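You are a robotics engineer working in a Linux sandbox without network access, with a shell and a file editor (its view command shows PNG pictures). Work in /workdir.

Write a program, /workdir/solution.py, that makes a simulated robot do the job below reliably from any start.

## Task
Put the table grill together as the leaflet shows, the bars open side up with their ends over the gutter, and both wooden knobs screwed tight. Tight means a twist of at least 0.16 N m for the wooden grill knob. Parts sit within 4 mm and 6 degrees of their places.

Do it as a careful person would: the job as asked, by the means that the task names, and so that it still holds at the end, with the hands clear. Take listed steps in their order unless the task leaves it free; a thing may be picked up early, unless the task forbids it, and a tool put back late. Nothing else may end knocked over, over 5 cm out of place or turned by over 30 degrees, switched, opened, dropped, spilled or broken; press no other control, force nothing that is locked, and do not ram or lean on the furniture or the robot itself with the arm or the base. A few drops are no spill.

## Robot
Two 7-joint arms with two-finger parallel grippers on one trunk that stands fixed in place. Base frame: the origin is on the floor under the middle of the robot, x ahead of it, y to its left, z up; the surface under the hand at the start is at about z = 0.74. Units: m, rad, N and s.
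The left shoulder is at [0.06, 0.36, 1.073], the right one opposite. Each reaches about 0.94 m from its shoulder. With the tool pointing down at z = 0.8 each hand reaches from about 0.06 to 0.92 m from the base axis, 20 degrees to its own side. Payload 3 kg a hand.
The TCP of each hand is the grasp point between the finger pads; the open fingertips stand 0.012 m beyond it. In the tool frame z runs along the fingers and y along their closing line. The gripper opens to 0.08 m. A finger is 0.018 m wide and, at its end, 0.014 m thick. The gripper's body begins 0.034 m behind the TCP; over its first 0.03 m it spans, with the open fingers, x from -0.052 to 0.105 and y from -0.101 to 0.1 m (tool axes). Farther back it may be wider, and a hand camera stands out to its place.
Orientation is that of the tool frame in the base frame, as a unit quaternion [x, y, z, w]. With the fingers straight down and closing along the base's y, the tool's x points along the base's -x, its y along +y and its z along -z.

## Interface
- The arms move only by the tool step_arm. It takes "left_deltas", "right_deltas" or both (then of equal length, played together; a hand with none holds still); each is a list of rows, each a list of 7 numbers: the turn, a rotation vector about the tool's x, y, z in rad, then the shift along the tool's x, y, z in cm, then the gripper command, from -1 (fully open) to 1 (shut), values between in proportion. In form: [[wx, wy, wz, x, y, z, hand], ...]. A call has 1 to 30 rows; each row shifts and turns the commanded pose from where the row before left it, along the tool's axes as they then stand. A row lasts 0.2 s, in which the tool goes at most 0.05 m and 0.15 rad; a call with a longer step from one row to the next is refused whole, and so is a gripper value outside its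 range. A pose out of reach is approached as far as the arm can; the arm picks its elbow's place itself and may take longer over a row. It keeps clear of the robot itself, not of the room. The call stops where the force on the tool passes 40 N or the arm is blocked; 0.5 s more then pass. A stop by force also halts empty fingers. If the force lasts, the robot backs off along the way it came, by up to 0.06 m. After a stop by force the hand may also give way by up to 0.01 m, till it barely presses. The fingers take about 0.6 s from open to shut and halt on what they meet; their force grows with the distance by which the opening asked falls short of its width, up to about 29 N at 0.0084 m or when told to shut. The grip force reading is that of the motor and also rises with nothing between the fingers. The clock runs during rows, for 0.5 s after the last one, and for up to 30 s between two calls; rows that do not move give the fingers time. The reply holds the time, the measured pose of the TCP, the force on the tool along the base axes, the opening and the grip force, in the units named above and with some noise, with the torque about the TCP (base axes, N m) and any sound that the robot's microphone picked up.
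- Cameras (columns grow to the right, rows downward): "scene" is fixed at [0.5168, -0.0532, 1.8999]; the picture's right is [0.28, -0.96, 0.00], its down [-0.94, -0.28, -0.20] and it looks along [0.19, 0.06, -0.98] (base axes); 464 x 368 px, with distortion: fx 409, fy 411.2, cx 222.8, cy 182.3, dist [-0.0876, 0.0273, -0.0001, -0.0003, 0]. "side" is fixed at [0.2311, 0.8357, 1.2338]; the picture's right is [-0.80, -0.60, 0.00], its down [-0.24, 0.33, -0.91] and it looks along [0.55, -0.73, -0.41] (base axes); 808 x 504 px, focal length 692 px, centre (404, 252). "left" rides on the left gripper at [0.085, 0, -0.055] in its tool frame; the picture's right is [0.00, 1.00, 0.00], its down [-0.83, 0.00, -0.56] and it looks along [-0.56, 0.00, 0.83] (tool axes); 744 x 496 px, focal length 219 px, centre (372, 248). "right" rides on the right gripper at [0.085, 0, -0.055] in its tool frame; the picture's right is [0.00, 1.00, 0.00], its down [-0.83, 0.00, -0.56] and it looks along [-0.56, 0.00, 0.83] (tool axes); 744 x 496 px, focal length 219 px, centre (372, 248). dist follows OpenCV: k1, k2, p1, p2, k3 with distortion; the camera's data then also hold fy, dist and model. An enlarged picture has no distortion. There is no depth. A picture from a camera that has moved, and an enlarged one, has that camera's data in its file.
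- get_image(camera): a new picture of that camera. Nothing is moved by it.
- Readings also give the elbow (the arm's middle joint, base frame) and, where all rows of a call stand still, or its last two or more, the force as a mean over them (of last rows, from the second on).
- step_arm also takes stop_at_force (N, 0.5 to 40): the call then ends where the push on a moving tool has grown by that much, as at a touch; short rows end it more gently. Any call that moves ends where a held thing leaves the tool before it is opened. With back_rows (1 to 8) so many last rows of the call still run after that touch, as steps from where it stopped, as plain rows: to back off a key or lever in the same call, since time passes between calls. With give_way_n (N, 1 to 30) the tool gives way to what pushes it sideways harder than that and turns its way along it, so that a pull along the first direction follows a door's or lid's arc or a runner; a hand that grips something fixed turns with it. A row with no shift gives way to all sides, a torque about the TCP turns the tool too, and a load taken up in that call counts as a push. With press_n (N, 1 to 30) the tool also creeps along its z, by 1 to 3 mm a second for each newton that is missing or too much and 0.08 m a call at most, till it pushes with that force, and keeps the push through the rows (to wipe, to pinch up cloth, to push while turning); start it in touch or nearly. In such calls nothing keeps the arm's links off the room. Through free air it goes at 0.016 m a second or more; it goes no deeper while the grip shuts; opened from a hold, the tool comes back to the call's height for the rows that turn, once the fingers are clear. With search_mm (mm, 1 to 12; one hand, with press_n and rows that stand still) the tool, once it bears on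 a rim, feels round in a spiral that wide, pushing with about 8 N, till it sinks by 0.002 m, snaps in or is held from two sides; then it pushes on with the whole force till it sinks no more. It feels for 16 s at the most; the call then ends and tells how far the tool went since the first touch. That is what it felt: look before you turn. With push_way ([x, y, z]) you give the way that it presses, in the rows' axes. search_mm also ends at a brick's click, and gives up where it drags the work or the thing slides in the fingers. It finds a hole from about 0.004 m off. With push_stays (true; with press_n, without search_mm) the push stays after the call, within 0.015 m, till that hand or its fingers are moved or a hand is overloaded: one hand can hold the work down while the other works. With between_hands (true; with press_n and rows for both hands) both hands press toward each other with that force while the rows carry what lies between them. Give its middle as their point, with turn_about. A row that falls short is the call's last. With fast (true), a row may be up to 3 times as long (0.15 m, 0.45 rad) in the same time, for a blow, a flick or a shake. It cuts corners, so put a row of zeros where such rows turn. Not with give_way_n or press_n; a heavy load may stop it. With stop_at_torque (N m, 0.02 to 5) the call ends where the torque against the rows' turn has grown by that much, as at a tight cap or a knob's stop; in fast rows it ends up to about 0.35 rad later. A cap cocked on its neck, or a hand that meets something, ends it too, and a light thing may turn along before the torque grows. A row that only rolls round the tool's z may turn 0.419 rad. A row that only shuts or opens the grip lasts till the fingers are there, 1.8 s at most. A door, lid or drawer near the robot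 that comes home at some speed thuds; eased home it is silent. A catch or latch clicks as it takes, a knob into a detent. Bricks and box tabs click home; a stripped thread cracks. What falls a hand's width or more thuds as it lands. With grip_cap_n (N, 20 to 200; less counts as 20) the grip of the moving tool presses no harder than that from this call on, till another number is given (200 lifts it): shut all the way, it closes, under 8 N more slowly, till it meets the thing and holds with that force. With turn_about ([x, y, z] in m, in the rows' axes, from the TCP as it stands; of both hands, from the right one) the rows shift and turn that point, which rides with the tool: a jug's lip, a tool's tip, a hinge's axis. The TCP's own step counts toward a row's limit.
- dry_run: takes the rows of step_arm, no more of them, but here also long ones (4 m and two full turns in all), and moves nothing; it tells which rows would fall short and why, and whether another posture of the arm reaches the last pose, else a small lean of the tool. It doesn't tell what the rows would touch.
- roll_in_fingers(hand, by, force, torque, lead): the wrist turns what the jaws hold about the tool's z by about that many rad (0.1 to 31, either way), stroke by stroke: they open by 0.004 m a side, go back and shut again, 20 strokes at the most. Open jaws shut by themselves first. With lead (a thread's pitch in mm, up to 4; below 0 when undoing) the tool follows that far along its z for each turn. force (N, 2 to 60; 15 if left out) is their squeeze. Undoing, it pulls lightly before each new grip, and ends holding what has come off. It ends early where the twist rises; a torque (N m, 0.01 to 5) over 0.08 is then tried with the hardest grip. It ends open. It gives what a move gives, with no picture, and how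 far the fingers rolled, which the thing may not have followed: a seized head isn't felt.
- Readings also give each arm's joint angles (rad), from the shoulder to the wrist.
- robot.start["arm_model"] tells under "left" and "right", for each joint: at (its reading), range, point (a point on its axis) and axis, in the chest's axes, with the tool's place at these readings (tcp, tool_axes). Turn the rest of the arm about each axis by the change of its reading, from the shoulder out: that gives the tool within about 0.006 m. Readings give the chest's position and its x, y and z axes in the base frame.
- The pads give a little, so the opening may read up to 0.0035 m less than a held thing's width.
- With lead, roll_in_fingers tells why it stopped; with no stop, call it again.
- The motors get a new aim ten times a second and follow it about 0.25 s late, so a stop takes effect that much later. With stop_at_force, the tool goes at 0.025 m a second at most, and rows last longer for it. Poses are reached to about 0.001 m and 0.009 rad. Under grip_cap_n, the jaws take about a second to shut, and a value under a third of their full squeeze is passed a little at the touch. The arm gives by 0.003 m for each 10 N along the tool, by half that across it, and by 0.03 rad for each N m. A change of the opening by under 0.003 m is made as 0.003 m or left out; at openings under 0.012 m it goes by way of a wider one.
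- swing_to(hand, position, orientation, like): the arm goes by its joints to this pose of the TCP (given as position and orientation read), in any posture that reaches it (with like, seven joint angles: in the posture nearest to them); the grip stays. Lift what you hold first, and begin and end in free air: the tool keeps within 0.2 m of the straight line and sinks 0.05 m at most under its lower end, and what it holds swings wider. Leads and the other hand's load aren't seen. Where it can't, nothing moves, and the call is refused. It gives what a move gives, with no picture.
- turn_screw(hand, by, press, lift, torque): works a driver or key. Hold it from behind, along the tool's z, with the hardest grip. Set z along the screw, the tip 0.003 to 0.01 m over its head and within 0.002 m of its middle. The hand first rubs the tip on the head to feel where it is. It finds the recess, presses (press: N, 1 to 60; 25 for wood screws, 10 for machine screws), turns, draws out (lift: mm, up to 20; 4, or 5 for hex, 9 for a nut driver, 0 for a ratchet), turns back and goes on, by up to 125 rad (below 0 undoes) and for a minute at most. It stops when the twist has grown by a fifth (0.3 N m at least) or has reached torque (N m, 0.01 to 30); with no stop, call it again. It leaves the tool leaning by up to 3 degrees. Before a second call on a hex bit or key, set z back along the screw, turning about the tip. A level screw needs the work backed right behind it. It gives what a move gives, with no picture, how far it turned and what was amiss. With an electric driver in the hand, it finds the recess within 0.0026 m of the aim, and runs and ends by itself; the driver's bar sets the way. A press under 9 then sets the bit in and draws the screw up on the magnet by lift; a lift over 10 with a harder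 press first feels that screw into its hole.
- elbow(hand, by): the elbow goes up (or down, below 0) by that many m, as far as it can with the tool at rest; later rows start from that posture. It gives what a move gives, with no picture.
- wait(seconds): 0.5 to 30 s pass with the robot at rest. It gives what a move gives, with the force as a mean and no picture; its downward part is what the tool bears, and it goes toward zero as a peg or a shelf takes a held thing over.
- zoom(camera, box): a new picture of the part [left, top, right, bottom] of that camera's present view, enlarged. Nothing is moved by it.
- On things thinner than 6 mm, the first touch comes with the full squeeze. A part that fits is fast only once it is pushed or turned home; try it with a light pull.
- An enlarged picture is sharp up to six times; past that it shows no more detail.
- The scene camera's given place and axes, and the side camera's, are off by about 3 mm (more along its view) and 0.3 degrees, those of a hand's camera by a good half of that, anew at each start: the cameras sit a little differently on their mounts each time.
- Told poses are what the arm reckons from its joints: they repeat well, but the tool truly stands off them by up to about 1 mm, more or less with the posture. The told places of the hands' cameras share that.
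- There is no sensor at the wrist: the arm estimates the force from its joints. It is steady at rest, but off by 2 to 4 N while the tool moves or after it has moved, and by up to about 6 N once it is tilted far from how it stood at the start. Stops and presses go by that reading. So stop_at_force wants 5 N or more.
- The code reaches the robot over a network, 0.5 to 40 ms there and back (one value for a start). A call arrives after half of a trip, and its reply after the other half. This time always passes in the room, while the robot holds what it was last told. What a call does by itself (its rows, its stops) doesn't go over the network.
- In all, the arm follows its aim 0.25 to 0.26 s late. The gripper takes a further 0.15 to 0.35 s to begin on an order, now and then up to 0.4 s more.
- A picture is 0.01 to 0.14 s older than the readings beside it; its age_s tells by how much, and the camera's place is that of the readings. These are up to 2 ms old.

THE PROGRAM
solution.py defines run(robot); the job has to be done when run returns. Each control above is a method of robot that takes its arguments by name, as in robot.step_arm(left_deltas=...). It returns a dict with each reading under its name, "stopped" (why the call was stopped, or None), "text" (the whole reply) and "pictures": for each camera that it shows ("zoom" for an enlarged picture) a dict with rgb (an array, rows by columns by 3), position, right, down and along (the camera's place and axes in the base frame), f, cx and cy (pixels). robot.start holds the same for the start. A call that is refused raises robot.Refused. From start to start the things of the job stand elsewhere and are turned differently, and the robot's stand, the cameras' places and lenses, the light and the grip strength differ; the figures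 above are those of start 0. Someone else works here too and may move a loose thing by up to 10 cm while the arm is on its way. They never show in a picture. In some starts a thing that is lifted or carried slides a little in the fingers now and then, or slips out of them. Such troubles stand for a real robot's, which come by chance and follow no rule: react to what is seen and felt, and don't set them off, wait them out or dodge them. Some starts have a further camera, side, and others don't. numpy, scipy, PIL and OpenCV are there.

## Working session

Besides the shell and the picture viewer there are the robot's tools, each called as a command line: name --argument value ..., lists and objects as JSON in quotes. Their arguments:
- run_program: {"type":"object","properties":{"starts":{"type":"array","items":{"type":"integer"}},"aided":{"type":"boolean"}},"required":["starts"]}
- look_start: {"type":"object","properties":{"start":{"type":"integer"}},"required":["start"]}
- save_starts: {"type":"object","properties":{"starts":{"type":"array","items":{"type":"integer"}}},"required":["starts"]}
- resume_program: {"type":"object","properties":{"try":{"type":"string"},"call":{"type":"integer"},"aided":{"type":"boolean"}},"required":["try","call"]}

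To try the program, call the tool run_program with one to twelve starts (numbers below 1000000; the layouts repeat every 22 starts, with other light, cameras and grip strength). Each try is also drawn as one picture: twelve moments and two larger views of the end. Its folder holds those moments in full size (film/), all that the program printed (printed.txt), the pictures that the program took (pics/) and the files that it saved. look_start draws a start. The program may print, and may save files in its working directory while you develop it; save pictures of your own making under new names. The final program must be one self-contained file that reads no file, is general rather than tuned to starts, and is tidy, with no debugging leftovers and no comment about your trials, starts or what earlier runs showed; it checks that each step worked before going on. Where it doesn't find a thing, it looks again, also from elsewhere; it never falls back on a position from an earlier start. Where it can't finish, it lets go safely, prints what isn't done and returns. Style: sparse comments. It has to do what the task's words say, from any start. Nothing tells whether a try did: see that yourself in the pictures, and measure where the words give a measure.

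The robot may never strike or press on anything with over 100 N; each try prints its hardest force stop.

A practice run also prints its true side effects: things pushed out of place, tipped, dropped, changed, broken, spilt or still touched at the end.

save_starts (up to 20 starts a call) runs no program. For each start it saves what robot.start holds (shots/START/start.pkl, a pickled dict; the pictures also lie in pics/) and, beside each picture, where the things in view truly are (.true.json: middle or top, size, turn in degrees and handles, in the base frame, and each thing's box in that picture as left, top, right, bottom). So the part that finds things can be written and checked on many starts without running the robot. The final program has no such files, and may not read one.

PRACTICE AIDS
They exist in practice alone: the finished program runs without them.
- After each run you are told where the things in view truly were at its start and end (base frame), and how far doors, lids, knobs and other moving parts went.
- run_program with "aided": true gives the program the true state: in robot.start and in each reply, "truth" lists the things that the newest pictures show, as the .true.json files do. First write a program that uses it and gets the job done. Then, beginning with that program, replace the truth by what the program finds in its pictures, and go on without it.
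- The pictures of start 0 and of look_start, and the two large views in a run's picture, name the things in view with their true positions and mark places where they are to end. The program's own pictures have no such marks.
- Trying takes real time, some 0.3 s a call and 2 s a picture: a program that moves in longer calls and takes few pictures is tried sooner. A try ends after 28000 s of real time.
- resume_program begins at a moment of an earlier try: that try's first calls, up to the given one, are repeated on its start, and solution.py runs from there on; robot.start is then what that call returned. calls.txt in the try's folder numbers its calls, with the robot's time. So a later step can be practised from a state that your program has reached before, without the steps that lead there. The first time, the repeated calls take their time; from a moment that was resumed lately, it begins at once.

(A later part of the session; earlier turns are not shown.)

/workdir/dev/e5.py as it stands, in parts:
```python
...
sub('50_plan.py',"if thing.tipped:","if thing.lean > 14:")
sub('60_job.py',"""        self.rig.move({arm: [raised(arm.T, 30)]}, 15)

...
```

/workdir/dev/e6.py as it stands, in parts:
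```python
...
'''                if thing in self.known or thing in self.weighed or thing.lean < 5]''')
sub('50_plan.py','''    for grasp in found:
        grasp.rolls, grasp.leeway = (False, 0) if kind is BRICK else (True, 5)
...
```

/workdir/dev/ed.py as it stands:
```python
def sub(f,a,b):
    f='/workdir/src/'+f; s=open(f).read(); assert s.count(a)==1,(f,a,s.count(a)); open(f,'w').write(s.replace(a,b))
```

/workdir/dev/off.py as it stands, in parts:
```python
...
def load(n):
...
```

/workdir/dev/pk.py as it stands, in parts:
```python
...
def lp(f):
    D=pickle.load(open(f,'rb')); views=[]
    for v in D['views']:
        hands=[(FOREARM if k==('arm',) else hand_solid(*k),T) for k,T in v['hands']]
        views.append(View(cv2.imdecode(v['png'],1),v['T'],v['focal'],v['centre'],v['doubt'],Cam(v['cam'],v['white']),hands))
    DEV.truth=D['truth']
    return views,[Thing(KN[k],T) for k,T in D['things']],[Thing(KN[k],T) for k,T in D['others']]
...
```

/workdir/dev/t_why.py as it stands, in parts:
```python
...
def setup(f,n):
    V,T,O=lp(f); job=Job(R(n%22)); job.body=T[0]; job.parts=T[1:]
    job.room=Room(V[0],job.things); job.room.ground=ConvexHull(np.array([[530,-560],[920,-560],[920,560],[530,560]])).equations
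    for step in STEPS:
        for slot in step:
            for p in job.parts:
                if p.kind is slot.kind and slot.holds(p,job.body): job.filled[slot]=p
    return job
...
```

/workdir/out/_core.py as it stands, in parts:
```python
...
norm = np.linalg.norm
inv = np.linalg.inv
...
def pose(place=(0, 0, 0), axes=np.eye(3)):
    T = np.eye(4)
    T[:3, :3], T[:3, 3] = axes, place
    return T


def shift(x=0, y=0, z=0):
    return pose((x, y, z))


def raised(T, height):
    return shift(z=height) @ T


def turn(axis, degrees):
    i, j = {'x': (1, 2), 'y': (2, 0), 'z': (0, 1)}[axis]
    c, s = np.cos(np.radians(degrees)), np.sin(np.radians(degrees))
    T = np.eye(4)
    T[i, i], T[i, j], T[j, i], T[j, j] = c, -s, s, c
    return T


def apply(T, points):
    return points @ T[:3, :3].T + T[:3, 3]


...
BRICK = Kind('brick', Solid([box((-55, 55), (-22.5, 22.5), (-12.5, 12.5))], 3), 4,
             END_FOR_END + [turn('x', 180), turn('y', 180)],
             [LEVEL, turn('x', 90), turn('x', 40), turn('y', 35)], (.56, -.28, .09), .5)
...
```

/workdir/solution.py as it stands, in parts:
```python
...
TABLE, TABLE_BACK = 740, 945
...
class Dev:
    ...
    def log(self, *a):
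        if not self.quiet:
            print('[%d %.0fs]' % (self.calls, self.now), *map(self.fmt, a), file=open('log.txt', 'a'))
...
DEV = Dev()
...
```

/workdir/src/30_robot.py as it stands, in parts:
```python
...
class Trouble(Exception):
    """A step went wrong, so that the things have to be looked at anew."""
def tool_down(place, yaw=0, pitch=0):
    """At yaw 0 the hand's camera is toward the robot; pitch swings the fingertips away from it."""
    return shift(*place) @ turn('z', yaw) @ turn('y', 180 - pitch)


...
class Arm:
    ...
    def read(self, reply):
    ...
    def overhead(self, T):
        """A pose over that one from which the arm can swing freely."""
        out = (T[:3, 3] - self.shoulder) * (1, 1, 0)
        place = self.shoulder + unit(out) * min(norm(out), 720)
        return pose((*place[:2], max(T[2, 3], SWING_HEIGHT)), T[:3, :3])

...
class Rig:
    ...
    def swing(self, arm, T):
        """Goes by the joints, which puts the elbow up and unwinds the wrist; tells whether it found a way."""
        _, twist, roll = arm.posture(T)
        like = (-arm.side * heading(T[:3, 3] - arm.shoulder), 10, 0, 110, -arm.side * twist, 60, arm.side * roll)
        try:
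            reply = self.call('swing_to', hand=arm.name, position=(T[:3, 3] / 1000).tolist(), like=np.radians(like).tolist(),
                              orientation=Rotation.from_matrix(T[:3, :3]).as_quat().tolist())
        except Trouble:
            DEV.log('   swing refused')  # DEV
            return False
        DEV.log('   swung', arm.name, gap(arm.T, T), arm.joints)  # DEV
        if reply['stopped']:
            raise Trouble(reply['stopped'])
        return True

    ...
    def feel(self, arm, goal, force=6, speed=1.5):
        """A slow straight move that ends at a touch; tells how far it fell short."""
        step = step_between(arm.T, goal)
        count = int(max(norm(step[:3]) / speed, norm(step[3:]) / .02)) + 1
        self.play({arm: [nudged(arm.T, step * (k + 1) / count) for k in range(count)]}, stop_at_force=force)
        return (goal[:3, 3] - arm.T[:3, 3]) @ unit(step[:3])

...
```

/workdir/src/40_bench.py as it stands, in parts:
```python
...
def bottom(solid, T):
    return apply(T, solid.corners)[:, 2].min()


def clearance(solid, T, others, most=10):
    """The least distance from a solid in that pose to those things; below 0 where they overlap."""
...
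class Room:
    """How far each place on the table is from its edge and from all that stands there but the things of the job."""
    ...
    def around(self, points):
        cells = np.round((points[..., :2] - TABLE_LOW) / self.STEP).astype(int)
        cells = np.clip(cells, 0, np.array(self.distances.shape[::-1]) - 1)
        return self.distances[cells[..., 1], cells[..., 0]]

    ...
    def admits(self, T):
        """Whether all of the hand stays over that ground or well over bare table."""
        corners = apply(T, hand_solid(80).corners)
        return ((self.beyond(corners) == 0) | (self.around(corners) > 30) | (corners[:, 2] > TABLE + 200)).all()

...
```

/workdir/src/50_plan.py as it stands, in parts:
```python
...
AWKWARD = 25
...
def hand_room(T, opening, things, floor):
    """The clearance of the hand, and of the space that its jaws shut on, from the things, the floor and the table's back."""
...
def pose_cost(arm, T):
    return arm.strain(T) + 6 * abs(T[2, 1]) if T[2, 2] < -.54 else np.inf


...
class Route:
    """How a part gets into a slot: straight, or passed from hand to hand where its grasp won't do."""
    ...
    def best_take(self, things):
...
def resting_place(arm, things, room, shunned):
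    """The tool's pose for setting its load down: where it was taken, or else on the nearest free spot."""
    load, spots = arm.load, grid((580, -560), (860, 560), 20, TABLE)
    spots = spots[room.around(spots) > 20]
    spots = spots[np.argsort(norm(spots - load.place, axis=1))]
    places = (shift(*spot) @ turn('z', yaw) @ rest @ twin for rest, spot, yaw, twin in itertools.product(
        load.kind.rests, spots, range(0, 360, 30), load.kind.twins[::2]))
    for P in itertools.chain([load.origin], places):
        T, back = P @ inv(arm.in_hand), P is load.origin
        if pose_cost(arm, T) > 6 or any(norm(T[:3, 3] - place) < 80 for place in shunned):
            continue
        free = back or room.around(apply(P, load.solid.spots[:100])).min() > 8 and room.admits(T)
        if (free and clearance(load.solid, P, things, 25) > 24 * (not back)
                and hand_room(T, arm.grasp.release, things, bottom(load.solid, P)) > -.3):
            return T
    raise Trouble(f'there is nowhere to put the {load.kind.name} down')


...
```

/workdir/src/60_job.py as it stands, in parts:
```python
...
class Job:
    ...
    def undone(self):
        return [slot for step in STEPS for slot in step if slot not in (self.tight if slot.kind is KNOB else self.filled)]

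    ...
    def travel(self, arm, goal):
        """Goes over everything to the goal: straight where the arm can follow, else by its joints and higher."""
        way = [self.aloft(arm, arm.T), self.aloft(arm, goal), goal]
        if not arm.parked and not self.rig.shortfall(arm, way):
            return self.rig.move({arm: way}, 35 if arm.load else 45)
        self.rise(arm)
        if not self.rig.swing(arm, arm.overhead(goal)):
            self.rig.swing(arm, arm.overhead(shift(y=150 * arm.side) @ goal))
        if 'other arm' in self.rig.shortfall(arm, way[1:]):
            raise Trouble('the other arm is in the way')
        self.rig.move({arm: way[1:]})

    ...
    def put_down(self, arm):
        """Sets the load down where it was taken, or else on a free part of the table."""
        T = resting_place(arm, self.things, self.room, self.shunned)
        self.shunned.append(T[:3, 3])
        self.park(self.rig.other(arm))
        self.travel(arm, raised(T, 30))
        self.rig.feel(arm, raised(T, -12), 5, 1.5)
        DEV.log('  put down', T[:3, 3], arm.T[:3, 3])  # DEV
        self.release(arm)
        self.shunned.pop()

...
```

```bash
cd /workdir; cat src/40_bench.py; cat dev/tail_resume.py dev/tail_stop.py dev/build.py; ls runs | tail -20
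```

```text
# ---------------------------------------------------------------- what lies where

TABLE_LOW, TABLE_HIGH = (480, -680), (1000, 680)


def resting(along, about, rise=0, tilt=0):
    return spread((along, along, rise), (tilt, tilt, about))


def bottom(solid, T):
    return apply(T, solid.corners)[:, 2].min()


def clearance(solid, T, others, most=10):
    """The least distance from a solid in that pose to those things; below 0 where they overlap."""
    for other in others:
        between = inv(T) @ other.T
        if norm(between[:3, 3]) < solid.radius + other.solid.radius + most:
            most = solid.nearest(apply(between, other.solid.points), most)
            most = other.solid.nearest(apply(inv(between), solid.points), most)
    return most


def balance_white(view, others):
    """Takes the commonest colour on the middle of the table for the table's."""
    points = grid((570, -300), (900, 300), 12, TABLE)
    colours = chroma(view.colours(points[view.shows(points, others)]))
    white = np.median(colours, 0)
    for radius in (.15, .06, .03, .03):
        off = norm(colours - white, axis=1)
        white = np.median(colours[off <= max(radius, np.percentile(off, 10))], 0)
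    view.camera.white = white.astype(np.float32)


def find_body(scene, views, before=None, contents=()):
    """Finds the grill's body, and by it how the scene camera truly stands."""
    brackets = box((-126, -116, -106, 106, 116, 126), (-115, -108, -100), [46.3])

    def brightness(body):
        points = apply(body.T, brackets)
        return np.concatenate([v.colours(points[v.shows(points, [body])])[:, 1] for v in [scene] + views]).mean()

    def inside(body):
        return [Thing(thing.kind, body.T @ inv(before.T) @ thing.T) for thing in contents]

    def right_way_round(T):
        return min((Thing(BODY, T @ twin) for twin in END_FOR_END),
                   key=lambda body: gap(body.T, before.T)[1] if contents else brightness(body))

    scene.doubt, bodies = spread(0, 0), []
    for T in Plan(scene, (500, -400), (950, 400), TABLE + 72, 4, rim=220).scan(BODY, LEVEL, TABLE, 4 if contents else 2):
        body = right_way_round(T)
        grope(body, [scene], resting(4, 1.2), inside(body), 500)
        fit({body: resting(3, 1, 5)}, [scene], inside(body))
        bodies.append(body)
    body = max(bodies, key=lambda body: body.match)
    told, rough = scene.T @ inv(scene.camera.fix), body.T
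    grope(body, views, resting(6, .4, 4), inside(body))
    fit({body: resting(5, 1, 5)}, views, inside(body))
    scene.T, scene.doubt, scene.correction = body.T @ inv(rough) @ scene.T, spread(4, .3), np.zeros(6)
    # Only now do all the views agree well enough to tell on which side the dark brackets are.
    body = right_way_round(body.T)
    fit({body: resting(3, 1, 3)}, views + [scene], inside(body))
    scene.camera.fix = inv(told) @ scene.T
    return body


def overlap(thing, other):
    if BODY in (thing.kind, other.kind):
        return clearance(thing.solid, thing.T, [other]) < -1.4
    along, off = other.T[:3, 0], thing.place - other.place
    # Long parts that lie in line, one over the other, are one and the same seen twice.
    if thing.kind in STEEL and other.kind in STEEL and abs(along @ thing.T[:3, 0]) > .99:
        if (abs(np.array([along, np.cross(UP, along), UP]) @ off) < (100, 6, 30)).all():
            return True
    inner = apply(inv(other.T) @ thing.T, thing.solid.spots * .75)
    return ((inner @ other.solid.hull[:, :3].T + other.solid.hull[:, 3]).max(1) < 1).mean() > .07


def judge(kind, T, views, others, tilt=None):
    """Fits a guessed part to the views that show it best; its merit tells how likely it is there."""
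    thing = Thing(kind, T)
    spots = apply(T, thing.solid.spots[:30])
    shown = sorted(views[1:], key=lambda v: -v.shows(spots, others).mean() * v.focal / norm(v.eye - thing.place))
    views = [copy.copy(view) for view in views[:1] + shown[:2]]
    if tilt:
        doubt = resting(0, 12, 0, 2 * tilt) if kind is KNOB else resting(0, 1.5, 0, tilt)
        sight, across = thing.place - views[0].eye, unit(np.cross(UP, T[:3, 0] + .01))
        doubt[:3, :3] = np.c_[np.cross(across, UP) * (2 + kind.solid.radius / 30), across * 2, unit(sight) * 7]
        grope(thing, views, doubt, others, tries=800)
    fit({thing: resting(2, 3, 3, 3)}, views, others)
    thing.merit = thing.match + .25 * min(tinted(thing, views, others), .6)
    return thing


def rolled_right(rivals, views, others, rolls=range(20, 360, 20)):
    """Of those guesses, and of the first rolled about its axis, the one that explains the most."""
    kind, T = rivals[0].kind, rivals[0].T
    rivals = rivals + [judge(kind, T @ turn('x', roll), views, others, 5) for roll in rolls]
    return max(rivals, key=lambda rival: explained(rival, views, others))


class Search:
    """Finds the parts that the views show besides the known things.

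    The first view is the scene camera's; peer gives enlarged views of a doubtful thing.
    """
    # For each round: how many ways of lying are tried, how tilted a part may be, and how high it lies.
    ROUNDS = [(1, 1, 11), (2, 1, 11), (4, 2, 11), (1, 5, 11), (4, 5, 30), (3, 5, 50), (3, 5, 78)]

    def __init__(self, views, known, peer):
        self.views, self.known, self.peer, self.guesses, self.weighed = views, known, peer, [], set()
        for view in views:
            view.doubt = spread(0, 0)

    def likeliest(self, margin=0, spare=0):
        found = list(self.known)
        for guess in sorted(self.guesses, key=lambda guess: guess.kind.merit - guess.merit):
            wanted = sum(thing.kind is guess.kind for thing in found) < guess.kind.count + spare
            if wanted and guess.merit > guess.kind.merit + margin and not any(overlap(guess, thing) for thing in found):
                found.append(guess)
        return found

    def sure(self):
        return [thing for thing in self.likeliest(.06)
                if thing in self.known or thing in self.weighed or thing.lean < 5]

    def guess(self, kind, T, others, tilt):
        guess = judge(kind, T, self.views, others, tilt)
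        self.guesses.append(guess)
        # A bearer looks much the same a notch farther on, and a knob end for end.
        if kind is BEARER and guess.merit > .45:
            self.guesses += [judge(kind, guess.T @ shift(notch), self.views, others) for notch in (-42, 42)]
        if kind is KNOB and .2 < guess.merit < .6:
            self.guesses.append(judge(kind, guess.T @ turn('z', 180), self.views, others, max(tilt, 3)))

    def open_to(self, guess):
        """Whether a part of that kind is still sought, and none has surely been found in that place."""
        sure = self.sure()
        wanted = sum(thing.kind is guess.kind for thing in sure) < guess.kind.count
        return wanted and not any(overlap(guess, thing) for thing in sure)

    def weigh(self, guesses):
        """Looks closer at doubtful guesses; a long part's edges fit nearly as well in a wrong roll, so all are tried."""
        for guess in guesses:
            if guess in self.guesses and guess not in self.weighed and self.open_to(guess):
                views, sure = self.views + self.peer(guess), self.sure()
                rivals = [other for other in self.guesses if other.kind is guess.kind and overlap(guess, other)]
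                best = guess if guess.kind is KNOB else rolled_right([guess] + rivals, views, sure)
                best = judge(best.kind, best.T, views, sure)
                DEV.log('  weighed', DEV.say(guess), guess.merit, '->', DEV.say(best), best.merit)  # DEV
                self.guesses = [other for other in self.guesses if other in sure or other not in rivals] + [best]
                self.weighed.add(best)

    def scour(self, thing):
        """Seeks a part round about where it was last, in each view that shows that place."""
        sure, middle = self.sure(), thing.place[:2]
        for view in self.views:
            if view.shows(thing.place[None])[0]:
                plan = Plan(view, middle - 70, middle + 70, TABLE + 28, 2)
                for rest in thing.kind.rests:
                    for T in plan.scan(thing.kind, rest, TABLE + 14, 2, sure):
                        self.guess(thing.kind, T, sure, 5)

    def run(self, earlier):
        plan, tried = Plan(self.views[0], TABLE_LOW, TABLE_HIGH, TABLE + 32, 2), collections.defaultdict(list)
        recalled = [judge(thing.kind, thing.T, self.views, self.known) for thing in earlier]
        self.guesses += recalled
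        for number, (rests, tilt, height) in enumerate(self.ROUNDS):
            if number == 2:
                for thing in filter(self.open_to, earlier):
                    self.scour(thing)
            if number >= 2:
                self.weigh(self.likeliest(-.1, 1) + recalled)
            sure, found = self.sure(), self.likeliest()
            masked = [thing for thing in sure if height < 20 or thing.kind is not BODY]
            for kind in PARTS:
                missing = kind.count - sum(thing.kind is kind for thing in (sure if height < 20 else found))
                for rest in kind.rests[:rests] * (missing > 0):
                    poses = plan.scan(kind, rest, TABLE + height, missing + 5 + rests, masked, tried[kind] * (tilt < 5))
                    tried[kind] += poses
                    for T in poses:
                        self.guess(kind, T, sure, tilt)
        self.weigh(self.likeliest(-.1, 1))
        return self.likeliest()


class Room:
    """How far each place on the table is from its edge and from all that stands there but the things of the job."""
    STEP = 4

    def __init__(self, scene, things, before=None):
        corners = np.vstack([apply(thing.T, thing.solid.corners)[:, :2] for thing in things])
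        self.ground = before.ground if before else ConvexHull(corners).equations
        size = np.subtract(TABLE_HIGH, TABLE_LOW) // self.STEP
        rgb = scene.plan_view(TABLE_LOW, size, self.STEP, TABLE, cv2.blur(scene.rgb, (3, 3)))
        bare = (likeness(chroma(rgb) - scene.camera.white, TABLE_TINT) > .1) & (rgb.min(2) > 0)
        points = grid(TABLE_LOW, np.subtract(TABLE_HIGH, self.STEP), self.STEP, TABLE)
        free = bare | (abs(apply(inv(things[0].T), points)[:, :2]) < (149, 94)).all(1).reshape(size).T
        knobs = np.zeros_like(free)
        for thing in things:
            back = inv(thing.T)
            hidden = thing.solid.hides(apply(back, scene.eye), apply(back, points), 6).reshape(size).T
            free |= hidden & (bottom(thing.solid, thing.T) < TABLE + 4 or thing.place[2] > TABLE + 45)
            knobs |= hidden & (thing.kind is KNOB)
        _, patches, sizes, _ = cv2.connectedComponentsWithStats(cv2.medianBlur(np.uint8(~free & ~knobs), 5))
        self.patches = [points[patches.T.ravel() == k, :2] for k in range(1, len(sizes)) if sizes[k, cv2.CC_STAT_AREA] > 400]
        free = cv2.medianBlur(free.astype(np.uint8), 5)
        edge = int(np.median(free[len(free) // 5:-len(free) // 5].argmax(1)))
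        free[:, :edge], self.front = 0, TABLE_LOW[0] + self.STEP * edge
        self.distances = self.STEP * cv2.distanceTransform(np.pad(free, 1), cv2.DIST_L2, 5)[1:-1, 1:-1]
        cv2.imwrite('room.png', np.hstack([rgb[..., ::-1], np.repeat(np.clip(self.distances * 2 + 60. * free, 0, 255)[..., None], 3, 2).astype(np.uint8)]))  # DEV

    def around(self, points):
        cells = np.round((points[..., :2] - TABLE_LOW) / self.STEP).astype(int)
        cells = np.clip(cells, 0, np.array(self.distances.shape[::-1]) - 1)
        return self.distances[cells[..., 1], cells[..., 0]]

    def beyond(self, points):
        """How far those points are beyond the ground that the parts first stood on, where there may be taller things."""
        return np.maximum(0, (points[:, :2] @ self.ground[:, :2].T + self.ground[:, 2]).max(1))

    def overhang(self, T):
        return self.beyond(apply(T, box([0], (-101, 101), [-34]))).max()

    def admits(self, T):
        """Whether all of the hand stays over that ground or well over bare table."""
        corners = apply(T, hand_solid(80).corners)
        return ((self.beyond(corners) == 0) | (self.around(corners) > 30) | (corners[:, 2] > TABLE + 200)).all()

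    def obstructs(self, T, opening):
        """Whether the fingertips come down to the table where it is not bare."""
        tips = apply(T, box((-9, 9), np.outer((-1, 1), (opening / 2, opening / 2 + 14)).ravel(), (0, 12)))
        return (self.around(tips[tips[:, 2] < TABLE + 13]) <= self.STEP).any()

    def brink(self, knob, move=0):
        """How far a knob, shifted by move, stays from the edge of the board it lies on if it rolls a little."""
        if abs(knob.T[2, 0]) > .5 or not TABLE + 22 < knob.place[2] < TABLE + 35 or not self.patches:
            return np.inf
        sides = ConvexHull(min(self.patches, key=lambda patch: norm(patch - knob.place[:2], axis=1).min())).equations
        ends = apply(knob.T, np.array([5, 0, 0])) + move + np.outer((-16, 16), unit(np.cross(UP, knob.T[:3, 0])))
        return -(ends[:, :2] @ sides[:, :2].T + sides[:, 2]).max()


_run = run
def run(robot):
    global Job
    start = dict(robot.start)
    if 'left' not in start['pictures']:
        start.update(robot.wait(seconds=.5))
        start['pictures'] = {}
        for cam in ('left', 'right', 'scene'):
            reply = robot.get_image(camera=cam); start['pictures'][cam] = reply['pictures'][cam]
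        DEV.truth = reply['truth']
    class Shim:
        def __getattr__(self, name): return start if name == 'start' else getattr(robot, name)
    job = Job(Shim())
    job.rig.grip({arm: 80 if arm.width > 20 or arm.width < 1 else 12 for arm in job.rig.arms})
    job.rig.play({arm: arm.through([raised(arm.T, 70)]) for arm in job.rig.arms if arm.T[2, 3] < 900} or {job.rig.left: [job.rig.left.T]})
    for arm in job.rig.arms:
        arm.opening = 80; job.park(arm); job.rig.calibrate(arm)
    DEV.truth = robot.get_image(camera='scene')['truth']
    true = DEV.true_things()
    job.body = [t for t in true if t.kind is BODY][0]
    for step in STEPS:
        for slot in step:
            for t in true:
                if t.kind is slot.kind and norm(t.place - (job.body.T @ slot.T)[:3, 3]) < 6:
                    t.T = job.body.T @ slot.T; job.filled[slot] = t; job.parts.append(t)
    if any(s.kind is BAR for s in job.filled):
        for slot in STEPS[0] + STEPS[1] + STEPS[2]:
            if slot not in job.filled:
                t = Thing(slot.kind, job.body.T @ slot.T); job.filled[slot] = t; job.parts.append(t)
    job.ground = ConvexHull(np.array([[530, -520], [920, -520], [920, 560], [530, 560]])).equations
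    def once(views):
        job.body.match = 0; del job.fit_body
    job.fit_body = once
    DEV.log('resumed', len(job.filled))
    Job = lambda robot: job
    _run(robot)


class Done(BaseException): pass
_fill = Job.fill
def _stop(self, slot):
    if DEV.calls > 300: raise Done()
    if slot.kind is not BRICK: raise Done()
    _fill(self, slot)
Job.fill = _stop
_run2 = run
def run(robot):
    try: _run2(robot)
    except Done: pass
import glob,sys,re
def text(dev=True,upto='99'):
    s=''.join(open(f).read() for f in sorted(glob.glob('/workdir/src/[0-9]*.py')) if f.split('/')[-1][:2]<=upto and (dev or 'dev' not in f.split('/')[-1]))
    if not dev: s=''.join(l for l in s.splitlines(True) if not l.rstrip().endswith('# DEV'))
    return s
if __name__=='__main__':
    open('/workdir/solution.py','w').write(text('final' not in sys.argv))
035_start140
036_start154
036_start155
036_start156
036_start157
036_start158
036_start159
036_start160
036_start161
036_start162
036_start163
036_start164
037_start157
038_start157
039_start139
040_start157
041_start139
042_start157
043_start139
044_start139
```

```bash
cd /workdir; cut -c1-330 runs/044_start139/log.txt | tail -80
```

```text
[3 363s]    swung left (0.33 0.32) [ -42.6  -51.6   19.3  171.    51.9   61.4 -101.3]
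[5 364s] pads left 0.64 [-0.9 -1.7 -0.8]
[7 369s]    swung right (0.41 0.17) [ -43.1  -51.5   19.6  170.7   51.8   62.  -101.5]
[9 370s] pads right 0.66 [ 2.7 -0.6  1.2]
[9 370s] resumed 3
[19 374s]    swung left (0.65 0.07) [ 3.6 35.2 -0.8 73.3  1.  83.4  2.7]
[23 379s]    swung right (0.18 0.17) [ 2.9 35.2 -1.6 73.2  1.1 83.6  1.3]
[32 385s] survey body [662.   10.3 740.7] yaw 89.9 pitch 0.0 roll 0.0 m 0.00 err[-0.5  0.3  0.7] 0
[32 385s]   review brick [661.2 -85.1 773.3] yaw 179.9 pitch -0.1 roll 0.6 m 0.61 err[-1.8 -0.1  1.3] 0 (1.17 0.58) 0.61
[32 385s]   review brick [661.  103.7 773.1] yaw -179.8 pitch -0.1 roll -0.3 m 0.67 err[-1.  -0.3  1.1] 0 (1.54 0.44) 0.66
[32 385s]   review brick [661.1 -20.9 772.9] yaw 179.7 pitch -0.3 roll 0.6 m 0.68 err[-1.9  0.1  0.9] 0 (1.01 0.71) 0.68
[34 385s]   weighed brick [ 707.1 -162.3  796.4] yaw -10.6 pitch -44.3 roll -7.9 m 0.54 err[-0.9 -0.3  0.4] 45 0.69 -> brick [ 707.  -162.6  795.1] yaw -10.8 pitch -44.0 roll -8.0 m 0.49 err[-1.  -0.6 -0.9] 44 0.64
[34 385s]   parts (4 2 1 6 2)
[34 385s] == fill brick [31.5  0.  32.5]
[34 385s] shove inf 16.14 (right [  -0.9   -0.5   -0.    -0.5    0.9    0.     0.     0.    -1.   707.  -162.6  839.1] [  8.4 -12.4   0. ])
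[35 421s]    swung left (0.28 0.14) [ -42.9  -51.5   19.6  170.9   51.9   61.8 -101.4]
[39 430s]    ! step_arm stopped in row 21 (right hand): the force on the tool changed by as much as was asked | 
[40 432s]   shoved [  8.4 -12.4   0. ] [ 1.  -2.  -1.2]
[43 438s]    swung right (0.30 0.31) [ -43.   -51.5   19.5  170.8   52.1   61.9 -101.5]
[54 443s]    swung left (0.41 0.31) [ 3.9 34.3 -0.6 74.6  0.9 83.2  3.3]
[58 448s]    swung right (0.78 0.24) [ 2.1 33.9 -1.  75.4  0.6 82.6  1.2]
[67 454s] survey body [662.   10.2 740.7] yaw 89.9 pitch -0.0 roll 0.0 m 0.42 err[-0.5  0.2  0.7] 0
[67 454s]   review brick [661.5 -85.4 773. ] yaw 179.9 pitch -0.2 roll 0.8 m 0.70 err[-1.5 -0.4  1. ] 0 (1.22 0.77) 0.69
[67 454s]   review brick [661.2 103.7 773. ] yaw -179.7 pitch -0.1 roll -0.3 m 0.70 err[-0.8 -0.3  1. ] 0 (1.42 0.46) 0.68
[67 454s]   review brick [661.4 -20.8 772.9] yaw 179.8 pitch -0.2 roll 0.5 m 0.72 err[-1.6  0.2  0.9] 0 (0.90 0.56) 0.72
[69 454s]   weighed brick [ 706.9 -162.6  796.4] yaw -10.5 pitch -43.6 roll -6.8 m 0.54 err[-0.1 -0.6  0.4] 44 0.69 -> brick [ 706.8 -162.9  795. ] yaw -10.7 pitch -43.3 roll -6.7 m 0.49 err[-0.2 -0.9 -1. ] 44 0.64
[71 454s]   weighed bar [836.3 419.9 768.7] yaw -0.9 pitch -0.4 roll 72.8 m 0.39 err[0.3 4.9 2.7] 0 0.54 -> bar [836.1 415.8 764.3] yaw 178.8 pitch 0.1 roll 0.0 m 0.46 err[ 0.1  0.8 -1.7] 0 0.61
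[73 454s]   weighed bar [834.  338.7 767.4] yaw 178.8 pitch -0.1 roll 1.6 m 0.38 err[-0.  -0.3  1.4] 0 0.53 -> bar [833.9 339.4 765.8] yaw 178.8 pitch -0.0 roll -0.3 m 0.53 err[-0.1  0.4 -0.2] 0 0.68
[73 454s]   parts (4 2 1 6 2)
[73 454s] plan 20.63 right [ 706.8 -162.9  795. ] [42.1  3.3  7.1] [-0.3 -0.4 -0.9]
[74 505s]    swung left (0.57 0.06) [ -42.9  -51.4   19.4  170.8   51.8   61.8 -101.6]
[78 509s]   seen brick [ 708.2 -161.9  794.9] yaw 169.6 pitch 43.2 roll 7.1 m 0.69 err[ 1.2  0.1 -1.1] 43
[80 510s]   seen brick [ 708.5 -161.9  795. ] yaw 169.6 pitch 43.0 roll 7.3 m 0.59 err[ 1.5  0.1 -1. ] 43
[82 514s]   down 0.78 [ 0.1 -0.2  0.8] [-1.6 -3.8  3.5] 56.00
[83 515s]   shut 50.70 28.10 [ 0.1 -3.5  4.9]
[89 522s]    body [662.3  10.4 740.5] yaw 90.0 pitch -0.1 roll -0.1 m 0.42 err[-0.2  0.4  0.5] 0
[89 522s]   held brick [660.5  38.  819.1] yaw 179.0 pitch 0.3 roll 22.1 m 0.43 err[-0.5  0.   1.1] 1 slid [-2.2 -1.1 -9.6 25.6  0.4 -8.6]
[89 522s] !!!!!!!! TROUBLE the brick cannot be put in as it is held
[102 535s]    swung left (0.66 0.13) [ 3.6 34.3 -0.3 74.8  0.9 82.8  3.1]
[108 538s] survey body [661.6   9.5 740.7] yaw 89.8 pitch -0.0 roll -0.0 m 0.41 err[-0.9 -0.5  0.7] 0
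[108 538s] == fill brick [31.5  0.  32.5]
[108 538s] meeting [ 660.  -250.   936.8] ((right [0.  1.  0.1] [ 0.7 -0.1  0.7] (137.65 87.13 -84.62)) (left [ 0.  -0.7 -0.7] [-0.7  0.5 -0.6] (43.59 -59.28 -48.06)))
[109 545s]    swung left (0.22 0.23) [ -43.   -51.4   19.4  170.7   51.7   62.  -101.5]
[114 554s]    missed right [  4.5 -50.9 -37.7 -47.4 -14.1  59.2] [   0.7   -0.1    0.7    0.7    0.1   -0.7    0.     1.     0.1  685.8 -275.6  957.1] (137.65 87.13 -84.62) [-0.4 -4.5 -0.3] [ -4.8  74.2   1.6  23.9  21.1 129.7  87.2] [ 386. -385. 1080.] every row is in reach
[114 554s] !!!!!!!! TROUBLE a hand did not get to its place
[117 555s]    dry right hand would fall short: row 3, 4, 5, 6, 7, 8, 9, 10, 11, 12 (row 3: the arm is stretched; short by 0.004 m and 0.052 rad; another posture of the arm reaches the last pose) [ -4.8  74.2   1.6  23.9  21.1 129.8  87.2]
[118 558s]    swing refused
[118 558s]    swing refused
[119 558s]    dry right hand would fall short: row 2, 3, 4, 5, 6, 7, 8, 9, 10, 11 (row 2: the arm is stretched; short by 0.005 m and 0.052 rad; another posture of the arm reaches the last pose) [ -7.1  70.    9.1  27.1  15.7 130.4  89.4]
[120 560s] !!!!!!!! TROUBLE step_arm was refused: row 1 steps farther than a row can; nothing moved
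[122 561s] !!!!!!!! TROUBLE there is nowhere to put the brick down
[124 566s] !!!!!!!! TROUBLE there is nowhere to put the brick down
[126 570s] !!!!!!!! TROUBLE there is nowhere to put the brick down
[128 574s] !!!!!!!! TROUBLE there is nowhere to put the brick down
[130 578s] !!!!!!!! TROUBLE there is nowhere to put the brick down
[132 582s] !!!!!!!! TROUBLE there is nowhere to put the brick down
```

```bash
cd /workdir; ls runs/044_start139 | head -50; cat dev/t_why.py; cat dev/pk.py; cat dev/core.py; sed -n 1,217p src/10_shapes.py
```

```text
calls.txt
d034_survey.jpg
d034_survey.pkl
d073_survey.jpg
d073_survey.pkl
d080_pick.jpg
d080_pick.pkl
d089_held.jpg
d089_held.pkl
film
film.png
log.txt
pics
printed.txt
room.png
solution.py
from pk import *
class R:
    def __init__(s,n): s.start=pickle.load(open(f'../shots/{n}/start.pkl','rb'))
DEV.log=lambda *a: a[0]=='shove' and print('   ',*map(DEV.fmt,a))
def setup(f,n):
    V,T,O=lp(f); job=Job(R(n%22)); job.body=T[0]; job.parts=T[1:]
    job.room=Room(V[0],job.things); job.room.ground=ConvexHull(np.array([[530,-560],[920,-560],[920,560],[530,560]])).equations
    for step in STEPS:
        for slot in step:
            for p in job.parts:
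                if p.kind is slot.kind and slot.holds(p,job.body): job.filled[slot]=p
    return job
if __name__=='__main__':
  for f,n in (('038_start157/d036',157),('039_start139/d034',139)):
    job=setup('../runs/%s_survey.pkl'%f,n); slot=job.undone[0]; route=Route(job,slot)
    thing=[p for p in job.loose if p.kind is BRICK][0]; print(DEV.say(thing)); others=[o for o in job.things if o is not thing]; rows=[]
    for arm,twin,(k,g) in itertools.product(job.rig.arms,BRICK.twins,enumerate(GRASPS[BRICK]+RESCUES[BRICK])):
        T=thing.T@twin@g.T
        if pose_cost(arm,T)<np.inf and (k<len(GRASPS[BRICK]) or abs(T[2,1])<.27):
            op=g.width+3; fl=bottom(thing.solid,thing.T)
            rows.append((hand_room(T,op,others,fl),arm.name,k-len(GRASPS[BRICK]),round(g.width,1),T[:3,2].round(2),round(T[2,1],2),[(o.kind.name,round(float(clearance(hand_solid(op),T,[o],6)),1),round(float(clearance(jaw_space(op),T,[o],6)),1)) for o in others if min(clearance(hand_solid(op),T,[o],6),clearance(jaw_space(op),T,[o],6))<1],g,arm))
    for r in sorted(rows,key=lambda r:-r[0])[:8]: print('%.1f'%r[0],*r[1:-2],route.onward(r[-1],r[-2].becomes,2)[0])
    t0=time.time(); c,take=route.best_take([thing]); print('best',c,take and (take[0].name,take[3].width,take[3].T[:3,3],(thing.T@take[2]@take[3].T)[:3,2],route.onward(take[0],take[3].becomes,2)[1] is not None),time.time()-t0)
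from core import *
KN={k.name:k for k in [BODY]+PARTS}
class Cam:
    def __init__(s,name,white): s.name=name; s.fix=np.eye(4); s.white=white
def lp(f):
    D=pickle.load(open(f,'rb')); views=[]
    for v in D['views']:
        hands=[(FOREARM if k==('arm',) else hand_solid(*k),T) for k,T in v['hands']]
        views.append(View(cv2.imdecode(v['png'],1),v['T'],v['focal'],v['centre'],v['doubt'],Cam(v['cam'],v['white']),hands))
    DEV.truth=D['truth']
    return views,[Thing(KN[k],T) for k,T in D['things']],[Thing(KN[k],T) for k,T in D['others']]
def crop(v,c,r,things,s=6,cols=((0,255,0),(0,0,255),(255,255,0))):
    p=v.project(np.array(c,float)); M=np.array([[s,0,-s*(p[0]-r)],[0,s,-s*(p[1]-r)]])
    im=cv2.warpAffine((255*(v.rgb[...,::-1]/255.)**.7).astype(np.uint8),M,(2*r*s,2*r*s),flags=cv2.INTER_CUBIC)
    for t,col in zip(things,cols):
        for a,b in (v.project(apply(t.T,t.solid.points[v.visible(t,[],3000)]))-p+r)*s: cv2.circle(im,(int(a),int(b)),1,col,-1)
    return im
import sys,os; os.environ['OPENBLAS_NUM_THREADS']='1'; sys.path.insert(0,'/workdir/dev')
import build,time,pickle,glob,json
open('/workdir/out/_core.py','w').write(build.text())
exec(compile(build.text(),'/workdir/out/_core.py','exec'))
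from mont import mont
from sv import survey
np.set_printoptions(precision=2,suppress=True,linewidth=200)
def draw(view,things,others=(),gamma=.65,r=14,crop=None):
    im=(255*(view.rgb[...,::-1]/255.)**gamma).astype(np.uint8).copy(); allp=[]
    for k,t in enumerate(things):
        idx=view.visible(t,list(others)+list(things),most=2000); uv=view.project(apply(t.T,t.solid.points[idx])); allp.append(uv)
        for a,b in uv: cv2.circle(im,(int(a*16),int(b*16)),r,[(0,255,0),(255,255,0),(0,255,255),(255,0,255)][k%4],-1,cv2.LINE_AA,4)
    if crop is not None and len(np.vstack(allp)):
        uv=np.vstack(allp); lo=np.maximum(uv.min(0)-crop,0).astype(int); hi=(uv.max(0)+crop).astype(int); im=im[lo[1]:hi[1],lo[0]:hi[0]]
    return im


# ---------------------------------------------------------------- shapes

def box(x, y, z):
    return np.array(list(itertools.product(x, y, z)), float)


def prism(axis, span, outline):
    return np.array([np.insert(np.array(p, float), axis, s) for s in span for p in outline])


def lathe(profile, x=0, y=0, sides=16):
    angles = np.arange(sides) * 2 * np.pi / sides
    return np.array([[x + r * np.cos(a), y + r * np.sin(a), z] for r, z in profile for a in angles])


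class Solid:
    """A union of convex pieces, with points sampled along its edges."""

    def __init__(self, pieces, step=4, crease=0.9):
        self.corners = np.vstack(pieces)
        self.radius = norm(self.corners, axis=1).max()
        self.low, self.high = self.corners.min(0), self.corners.max(0)
        self.hull = ConvexHull(self.corners).equations
        planes, edges, facets = [], [], []
        for piece in pieces:
            hull = ConvexHull(piece)
            faces = hull.equations
            planes.append(faces[np.unique(faces.round(4), axis=0, return_index=True)[1]])
            facets += zip(piece[hull.simplices], faces[:, :3])
            for face, k in itertools.product(range(len(faces)), range(3)):
                other = hull.neighbors[face, k]
                if other > face and faces[face, :3] @ faces[other, :3] < 0.9999:
                    a, b = piece[np.delete(hull.simplices[face], k)]
                    count = int(np.ceil(norm(b - a) / step))
                    edges += [[a + (b - a) * (i + .5) / count, unit(b - a), faces[face, :3], faces[other, :3]]
                              for i in range(count)]
        self.planes = np.vstack(planes).astype(np.float32)
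        self.first = np.cumsum([0] + [len(p) for p in planes[:-1]])
        points, tangents, left, right = np.array(edges).transpose(1, 0, 2)
        smooth = (left * right).sum(1) > crease
        # An edge that is buried, or lies flat in the union's surface, is no edge.
        covered = sum(self.distance(points + .25 * (np.cos(a) * left + np.sin(a) * np.cross(tangents, left))) < 0
                      for a in (np.arange(24) + .5) * np.pi / 12)
        keep = ((covered != 12) | smooth) & (covered < 24)
        self.points, self.tangents, self.left, self.right, self.smooth = (
            a[keep] for a in (points, tangents, left, right, smooth))
        self.glances = {}
        triangles, normals = (np.array(a) for a in zip(*facets))
        area = norm(np.cross(triangles[:, 1] - triangles[:, 0], triangles[:, 2] - triangles[:, 0]), axis=1)
        chosen = RANDOM.choice(len(area), 1000, p=area / area.sum())
        spots = np.einsum('ij,ijk->ik', RANDOM.dirichlet((1.5, 1.5, 1.5), len(chosen)), triangles[chosen])
        outside = self.distance(spots + .2 * normals[chosen]) > 0
        self.spots, self.normals = spots[outside], normals[chosen][outside]

    def distance(self, points):
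        heights = points.astype(np.float32) @ self.planes[:, :3].T + self.planes[:, 3]
        return np.maximum.reduceat(heights, self.first, axis=1).min(1)

    def nearest(self, points, most):
        points = points[((points > self.low - most) & (points < self.high + most)).all(1)]
        return min(most, self.distance(points).min()) if len(points) else most

    def hides(self, eye, points, margin=-0.15):
        start = self.planes[:, :3] @ eye.astype(np.float32) + self.planes[:, 3] - np.float32(margin)
        rate = (points - eye).astype(np.float32) @ self.planes[:, :3].T
        cross = -start / np.where(rate == 0, np.float32(1e-9), rate)
        enter = np.maximum.reduceat(np.where(rate < 0, cross, 0), self.first, axis=1)
        leave = np.minimum.reduceat(np.where(rate >= 0, cross, 1), self.first, axis=1)
        return (np.maximum(enter, 0) < np.minimum(leave, 1)).any(1)

    def outline(self, eye, stride=1):
        sight = eye - self.points
        left, right = (sight * self.left).sum(1) > 0, (sight * self.right).sum(1) > 0
        index = np.flatnonzero(np.where(self.smooth, left != right, left | right))[::stride]
        return index[~self.hides(eye, self.points[index])]

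    def top(self, T, count):
        """Points on the faces that look upward in the pose T."""
        return self.spots[self.normals @ T[2, :3] > .6][:count]

    def glance(self, eye, count):
        """A few edge points seen from roughly that side, as many across the long axis as along it."""
        key = tuple(np.round(unit(eye) * 7).astype(int))
        if key not in self.glances:
            self.glances[key] = self.outline(unit(np.array(key, float)) * 700, 1 + len(self.points) // 900)
        index = self.glances[key]
        lengthwise = abs(self.tangents[index, 0]) > .95
        groups = [g for g in (index[lengthwise], index[~lengthwise]) if len(g)]
        return np.concatenate([g[np.linspace(0, len(g) - 1, count // len(groups)).astype(int)] for g in groups])


STUD_U, STUD_TOP, EAR_TOP = 173, 78, 62


def body_pieces():
    """Origin on the table under the middle of the box, x along it, the gutter's brackets toward -y."""
    pieces = [box((-143, 143), (-88, 88), (16, 20))]
    for side in (-1, 1):
        half = [box((140, 143), (-88, 88), (20, 82)),
                box((143, 192), (-20, 20), (59, EAR_TOP)),
                lathe([(4, EAR_TOP), (4, STUD_TOP - 1), (3, STUD_TOP)], STUD_U),
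                box((100, 137), (-123, -88), (42, 46)),
                box((134, 137), (-121, -88), (46, 59)),
                prism(0, (100, 137), [(-119, 46), (-123, 46), (-123, 59), (-122, 59), (-119, 52)])]
        for edge, floor in ((-1, 56), (1, 62)):
            half.append(lathe([(11, 0), (11, 16)], 128, 73 * edge))
            half.append(box((129, 140), (72 * edge - 6.5, 72 * edge + 6.5), (floor - 5.5, floor)))
            for cheek in (-1, 1):
                profile = [(2.5, floor), (6.5, floor), (6.5, 82), (5, 82), (2.5, 75)]
                half.append(prism(0, (129, 140), [(72 * edge + cheek * v, z) for v, z in profile]))
        for pocket, cheek in itertools.product((31.5, 94.5), (-1, 1)):
            profile = [(24, 20), (29, 20), (29, 27), (26, 27)]
            half.append(prism(1, (-45, 45), [(pocket + cheek * u, z) for u, z in profile]))
        pieces += [piece * (side, 1, 1) for piece in half]
        pieces.append(box((-140, 140), (85 * side, 88 * side), (20, 70)))
        profile = [(56.8, 20), (61.3, 20), (61.3, 27), (58.7, 27)]
        pieces.append(prism(0, (-125, 125), [(side * v, z) for v, z in profile]))
    return pieces


def bearer_pieces():
    notches = (np.arange(6) - 2.5) * 42
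    starts = [[(-139, -15), (-139, 15)]] + [[(x, -15), (x, 5), (x + 12.8, 15)] for x in notches]
    ends = [[(x, -15), (x, 5), (x - 12.8, 15)] for x in notches] + [[(139, -15), (139, 15)]]
    return [prism(1, (-2, 2), a + b) for a, b in zip(starts, ends)]


def gutter_pieces():
    outer, inner = ([(-y, z) for y, z in half[::-1]] + half
                    for half in ([(12.5, -11), (14.5, -9), (14.5, 11)], [(12.1, -10), (13.5, -8.6), (13.5, 11)]))
    return ([prism(0, (-132, 132), outer[k:k + 2] + inner[k:k + 2]) for k in range(5)]
            + [prism(0, (129 * side, 132 * side), inner) for side in (-1, 1)])


def bar_pieces():
    flank = [(0, -8.65), (12, .95), (10.5, 1.6), (0, -6.15)]
    wall = [(12, .95), (10.5, 1.6), (10.5, 8.65), (12, 8.65)]
    return [prism(0, (-98, 98), [(side * y, z) for y, z in part]) for side in (-1, 1) for part in (flank, wall)]


def knob_pieces():
    """The axis is x, from the bored neck to the head."""
    profiles = ([(12, -26), (12, -8)], [(12, -8), (16, -.5), (16, 21.5), (11, 26)], [(4.5, -26.3), (4.5, -26)])
    return [lathe(profile, sides=24)[:, [2, 0, 1]] for profile in profiles]


@functools.lru_cache(None)
def hand_solid(opening, camera=True):
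    pieces = [prism(1, (-101, 101), [(-20, -34), (20, -34), (31, -55), (31, -105), (-31, -105), (-31, -55)]),
              box((-52, -30), (-17, 17), (-90, -38)),
              lathe([(46, -105), (46, -260)], sides=8)]
    if camera:
        pieces.append(prism(1, (-16, 16), [(72, -52), (95, -43), (114, -68), (96, -90), (72, -90)]))
        pieces.append(box((30, 80), (-10, 10), (-100, -70)))
    for side in (-1, 1):
        face = opening / 2
        pieces.append(box((-9, 9), (face * side, (face + 14) * side), (-7, 12)))
        flare = [(3, -7), (15, -7), (27, -25), (27, -34), (10, -34)]
        pieces.append(prism(0, (-10, 10), [((face + y) * side, z) for y, z in flare]))
    solid = Solid(pieces, step=7); solid.key = (opening, camera); return solid  # DEV
    return Solid(pieces, step=7)


@functools.lru_cache(None)
def jaw_space(opening):
    return Solid([box((-9, 9), (-opening / 2, opening / 2), (-7, 12))], step=7)


FOREARM = Solid([lathe([(60, -60), (60, 430)], sides=8)], step=40)


class FingerPads:
    """The edges of the open finger pads that the hand's own camera sees."""
    radius = 55

    def __init__(self):
        x, root, tip = 8.74, -6.23, 8.82
        lines = [((x, 41, tip), (x, 53, tip)), ((x, 49.43, -5), (x, 49.43, 8)), ((x, 54.24, -3), (x, 54.24, 8)),
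                 ((x, 41, root), (x, 48, root)), ((-x, 41, root), (-x, 48, root)), ((8, 48.47, root), (-8, 48.47, root))]
        lines += [((s * 8, 40, root), (s * 4, 40, root)) for s in (-1, 1)]
        lines += [((s * x, 40, -6), (s * x, 40, -1)) for s in (-1, 1)]
        lines = np.array(lines)
        lines = np.r_[lines, lines * (1, -1, 1)]
        self.points = np.vstack([np.linspace(a, b, 8) for a, b in lines])
        self.tangents = np.repeat(unit(lines[:, 1] - lines[:, 0]), 8, axis=0)
        self.solid = self

    def outline(self, eye, stride=1):
        return np.arange(len(self.points))


class Kind:
    """twins: turns that leave it the same; rests: ways it can lie, the usual first; tint: see likeness();
    merit: how well a picture has to match for the thing to be taken as there."""

    def __init__(self, name, solid, count, twins, rests, tint, merit):
        self.name, self.solid, self.count, self.twins, self.tint, self.merit = name, solid, count, twins, tint, merit
        self.rests = [shift(z=-apply(R, solid.corners)[:, 2].min()) @ R for R in rests]


LEVEL = np.eye(4)
END_FOR_END = [LEVEL, turn('z', 180)]
TABLE_TINT, STEEL_TINT = (0, 0, .035), (.09, -.01, .05)
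BODY = Kind('body', Solid(body_pieces(), 6), 1, [LEVEL], [LEVEL], (.065, .045, .05), .3)
BRICK = Kind('brick', Solid([box((-55, 55), (-22.5, 22.5), (-12.5, 12.5))], 3), 4,
             END_FOR_END + [turn('x', 180), turn('y', 180)],
             [LEVEL, turn('x', 90), turn('x', 40), turn('y', 35)], (.56, -.28, .09), .5)
BEARER = Kind('bearer', Solid(bearer_pieces(), 3), 2, END_FOR_END, [LEVEL, turn('x', 90)], (.11, -.03, .06), .5)
GUTTER = Kind('gutter', Solid(gutter_pieces(), 3), 1, END_FOR_END,
              [LEVEL, turn('x', 90), turn('x', 180)], STEEL_TINT, .4)
BAR = Kind('bar', Solid(bar_pieces(), 3), 6, END_FOR_END, [turn('x', a) for a in (0, 60, 100, 180)], STEEL_TINT, .48)
KNOB = Kind('knob', Solid(knob_pieces(), 2.5, crease=.6), 2, [turn('x', a) for a in range(0, 360, 15)],
            [LEVEL, turn('y', -90), turn('y', 90)], (.41, -.3, .075), .46)
PARTS, STEEL = [BRICK, BEARER, GUTTER, BAR, KNOB], [BEARER, GUTTER, BAR]
OUTLINE = BODY.solid.points[::20]
```

```bash
cd /workdir/dev; cat > /tmp/e.py <<'EOF'
from ed import sub
sub('50_plan.py', '''    places = (shift(*spot) @ turn('z', yaw) @ rest @ twin for rest, spot, yaw, twin in itertools.product(
        load.kind.rests, spots, range(0, 360, 30), load.kind.twins[::2]))
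    for P in itertools.chain([load.origin], places):
        T, back = P @ inv(arm.in_hand), P is load.origin
        if pose_cost(arm, T) > 6 or any(norm(T[:3, 3] - place) < 80 for place in shunned):
            continue
        free = back or room.around(apply(P, load.solid.spots[:100])).min() > 8 and room.admits(T)
        if (free and clearance(load.solid, P, things, 25) > 24 * (not back)
                and hand_room(T, arm.grasp.release, things, bottom(load.solid, P)) > -.3):
            return T
    raise''', '''    hanging = pose(axes=(tool_down((0, 0, 0)) @ arm.in_hand)[:3, :3])
    lies = [[rest @ twin for twin in load.kind.twins[::2]] for rest in load.kind.rests[:2]]
    lies.append([raised(hanging, -bottom(load.solid, hanging))])
    for choosy in (True, False):
        places = (shift(*spot) @ turn('z', yaw) @ lie
                  for alike in lies for spot, yaw, lie in itertools.product(spots, range(0, 360, 30), alike))
        for P in itertools.chain([load.origin], places):
            T, back = P @ inv(arm.in_hand), P is load.origin
            if pose_cost(arm, T) > (6 if choosy else AWKWARD) or any(norm(T[:3, 3] - place) < 80 for place in shunned):
                continue
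            bare = room.around(apply(P, load.solid.spots[:100])).min() > 8 and (room.admits(T) or not choosy)
            if ((back or bare) and clearance(load.solid, P, things, 25) > (-1.5 if back else 24 if choosy else 6)
                    and hand_room(T, arm.grasp.release, things, bottom(load.solid, P)) > -.3):
                return T
    raise''')
sub('60_job.py', '''        self.travel(arm, raised(T, 30))
        self.rig.feel(arm, raised(T, -12), 5, 1.5)
''', '''        self.travel(arm, raised(T, 30 if self.room.admits(T) else 170))
        self.rig.feel(arm, raised(T, 20), 8, 5)
        if self.rig.feel(arm, raised(T, -12), 5, 1.5) > 30:
            raise Trouble(f'something is in the way of putting the {arm.load.kind.name} down')
''')
EOF
cp /tmp/e.py e_tmp.py; python3 e_tmp.py; rm e_tmp.py
cat > t_rest.py <<'EOF'
from t_why import *
job=setup('../runs/044_start139/d073_survey.pkl',139)
V,T,O=lp('../runs/044_start139/d073_survey.pkl')
job.room=Room(V[0],job.things)
thing=[p for p in job.loose if p.kind is BRICK][0]; slot=job.undone[0]; route=Route(job,slot)
c,take=route.best_take([thing]); arm,thing,twin,grasp=take
thing.T=thing.T@twin; thing.origin=thing.T; arm.T=thing.T@grasp.T; arm.take(thing,grasp)
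for roll in (0,25,-25):
    arm.in_hand=inv(grasp.becomes.T)@turn('x',roll)
    shunned=[]
    for k in range(3):
        t0=time.time()
        try:
            T=resting_place(arm,job.things,job.room,shunned); shunned.append(T[:3,3])
            print(roll,T[:3,3],T[:3,2],T[:3,0],job.room.admits(T),pose_cost(arm,T),time.time()-t0)
        except Trouble as e: print(roll,e,time.time()-t0); break
EOF
python3 t_rest.py
```

```text
0 [ 598.95 -236.46  768.62] [ 0.17  0.3  -0.94] [-0.47 -0.81 -0.34] False 0.9592069029679239 3.426316738128662
0 [ 800.   -162.1   768.62] [ 0.    0.34 -0.94] [-0.   -0.94 -0.34] True 0.7956363201112738 3.4551289081573486
0 [ 600.   -322.1   768.62] [ 0.    0.34 -0.94] [-0.   -0.94 -0.34] False 1.056383273292444 3.4048807621002197
25 [ 686.08 -164.18  835.  ] [-0.3   0.36 -0.88] [-0.87  0.27  0.41] False 1.510188434729859 0.0032777786254882812
25 [ 602.97 -229.49  807.94] [ 0. -0. -1.] [-0.5  -0.87 -0.  ] False 0.3873093025633685 5.109771966934204
25 [ 820.   -154.05  807.94] [ 0.  0. -1.] [-0. -1. -0.] True 1.3782390775739009 4.984939098358154
-25 [ 602.97 -229.49  807.94] [ 0.  0. -1.] [-0.5  -0.87 -0.  ] False 0.3873093025633681 5.85976767539978
-25 [ 820.   -154.05  807.94] [ 0.  0. -1.] [-0. -1. -0.] True 1.3782390775739006 6.096539735794067
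-25 [790.51 -42.97 807.94] [ 0. -0. -1.] [-0.87  0.5  -0.  ] True 2.0905714901417305 5.738429307937622
```

View /workdir/runs/044_start139/room.png

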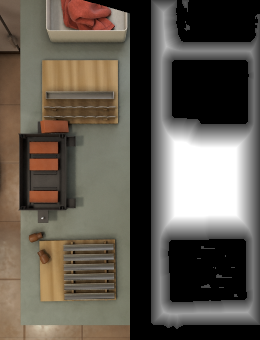

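```bash
cd /workdir/dev; cat > e_tmp.py <<'EOF'
from ed import sub
sub('30_robot.py', '''        except Trouble:
            DEV.log('   swing refused')  # DEV
''', '''        except Trouble:
            DEV.log('   swing refused', __import__('sys').exc_info()[1], T[:3].T.ravel())  # DEV
''')
sub('60_job.py', '''        if not self.rig.swing(arm, arm.overhead(goal)):
            self.rig.swing(arm, arm.overhead(shift(y=150 * arm.side) @ goal))
''', '''        for via in (goal, shift(y=150 * arm.side) @ goal, tool_down((600, 330 * arm.side, TABLE))):
            if self.rig.swing(arm, arm.overhead(via)):
                break
''')
EOF
python3 e_tmp.py; rm e_tmp.py; python3 build.py; cat tail_resume.py tail_stop.py >> ../solution.py; python3 -c "import ast;ast.parse(open('/workdir/solution.py').read())"
```

```text
(no output)
```

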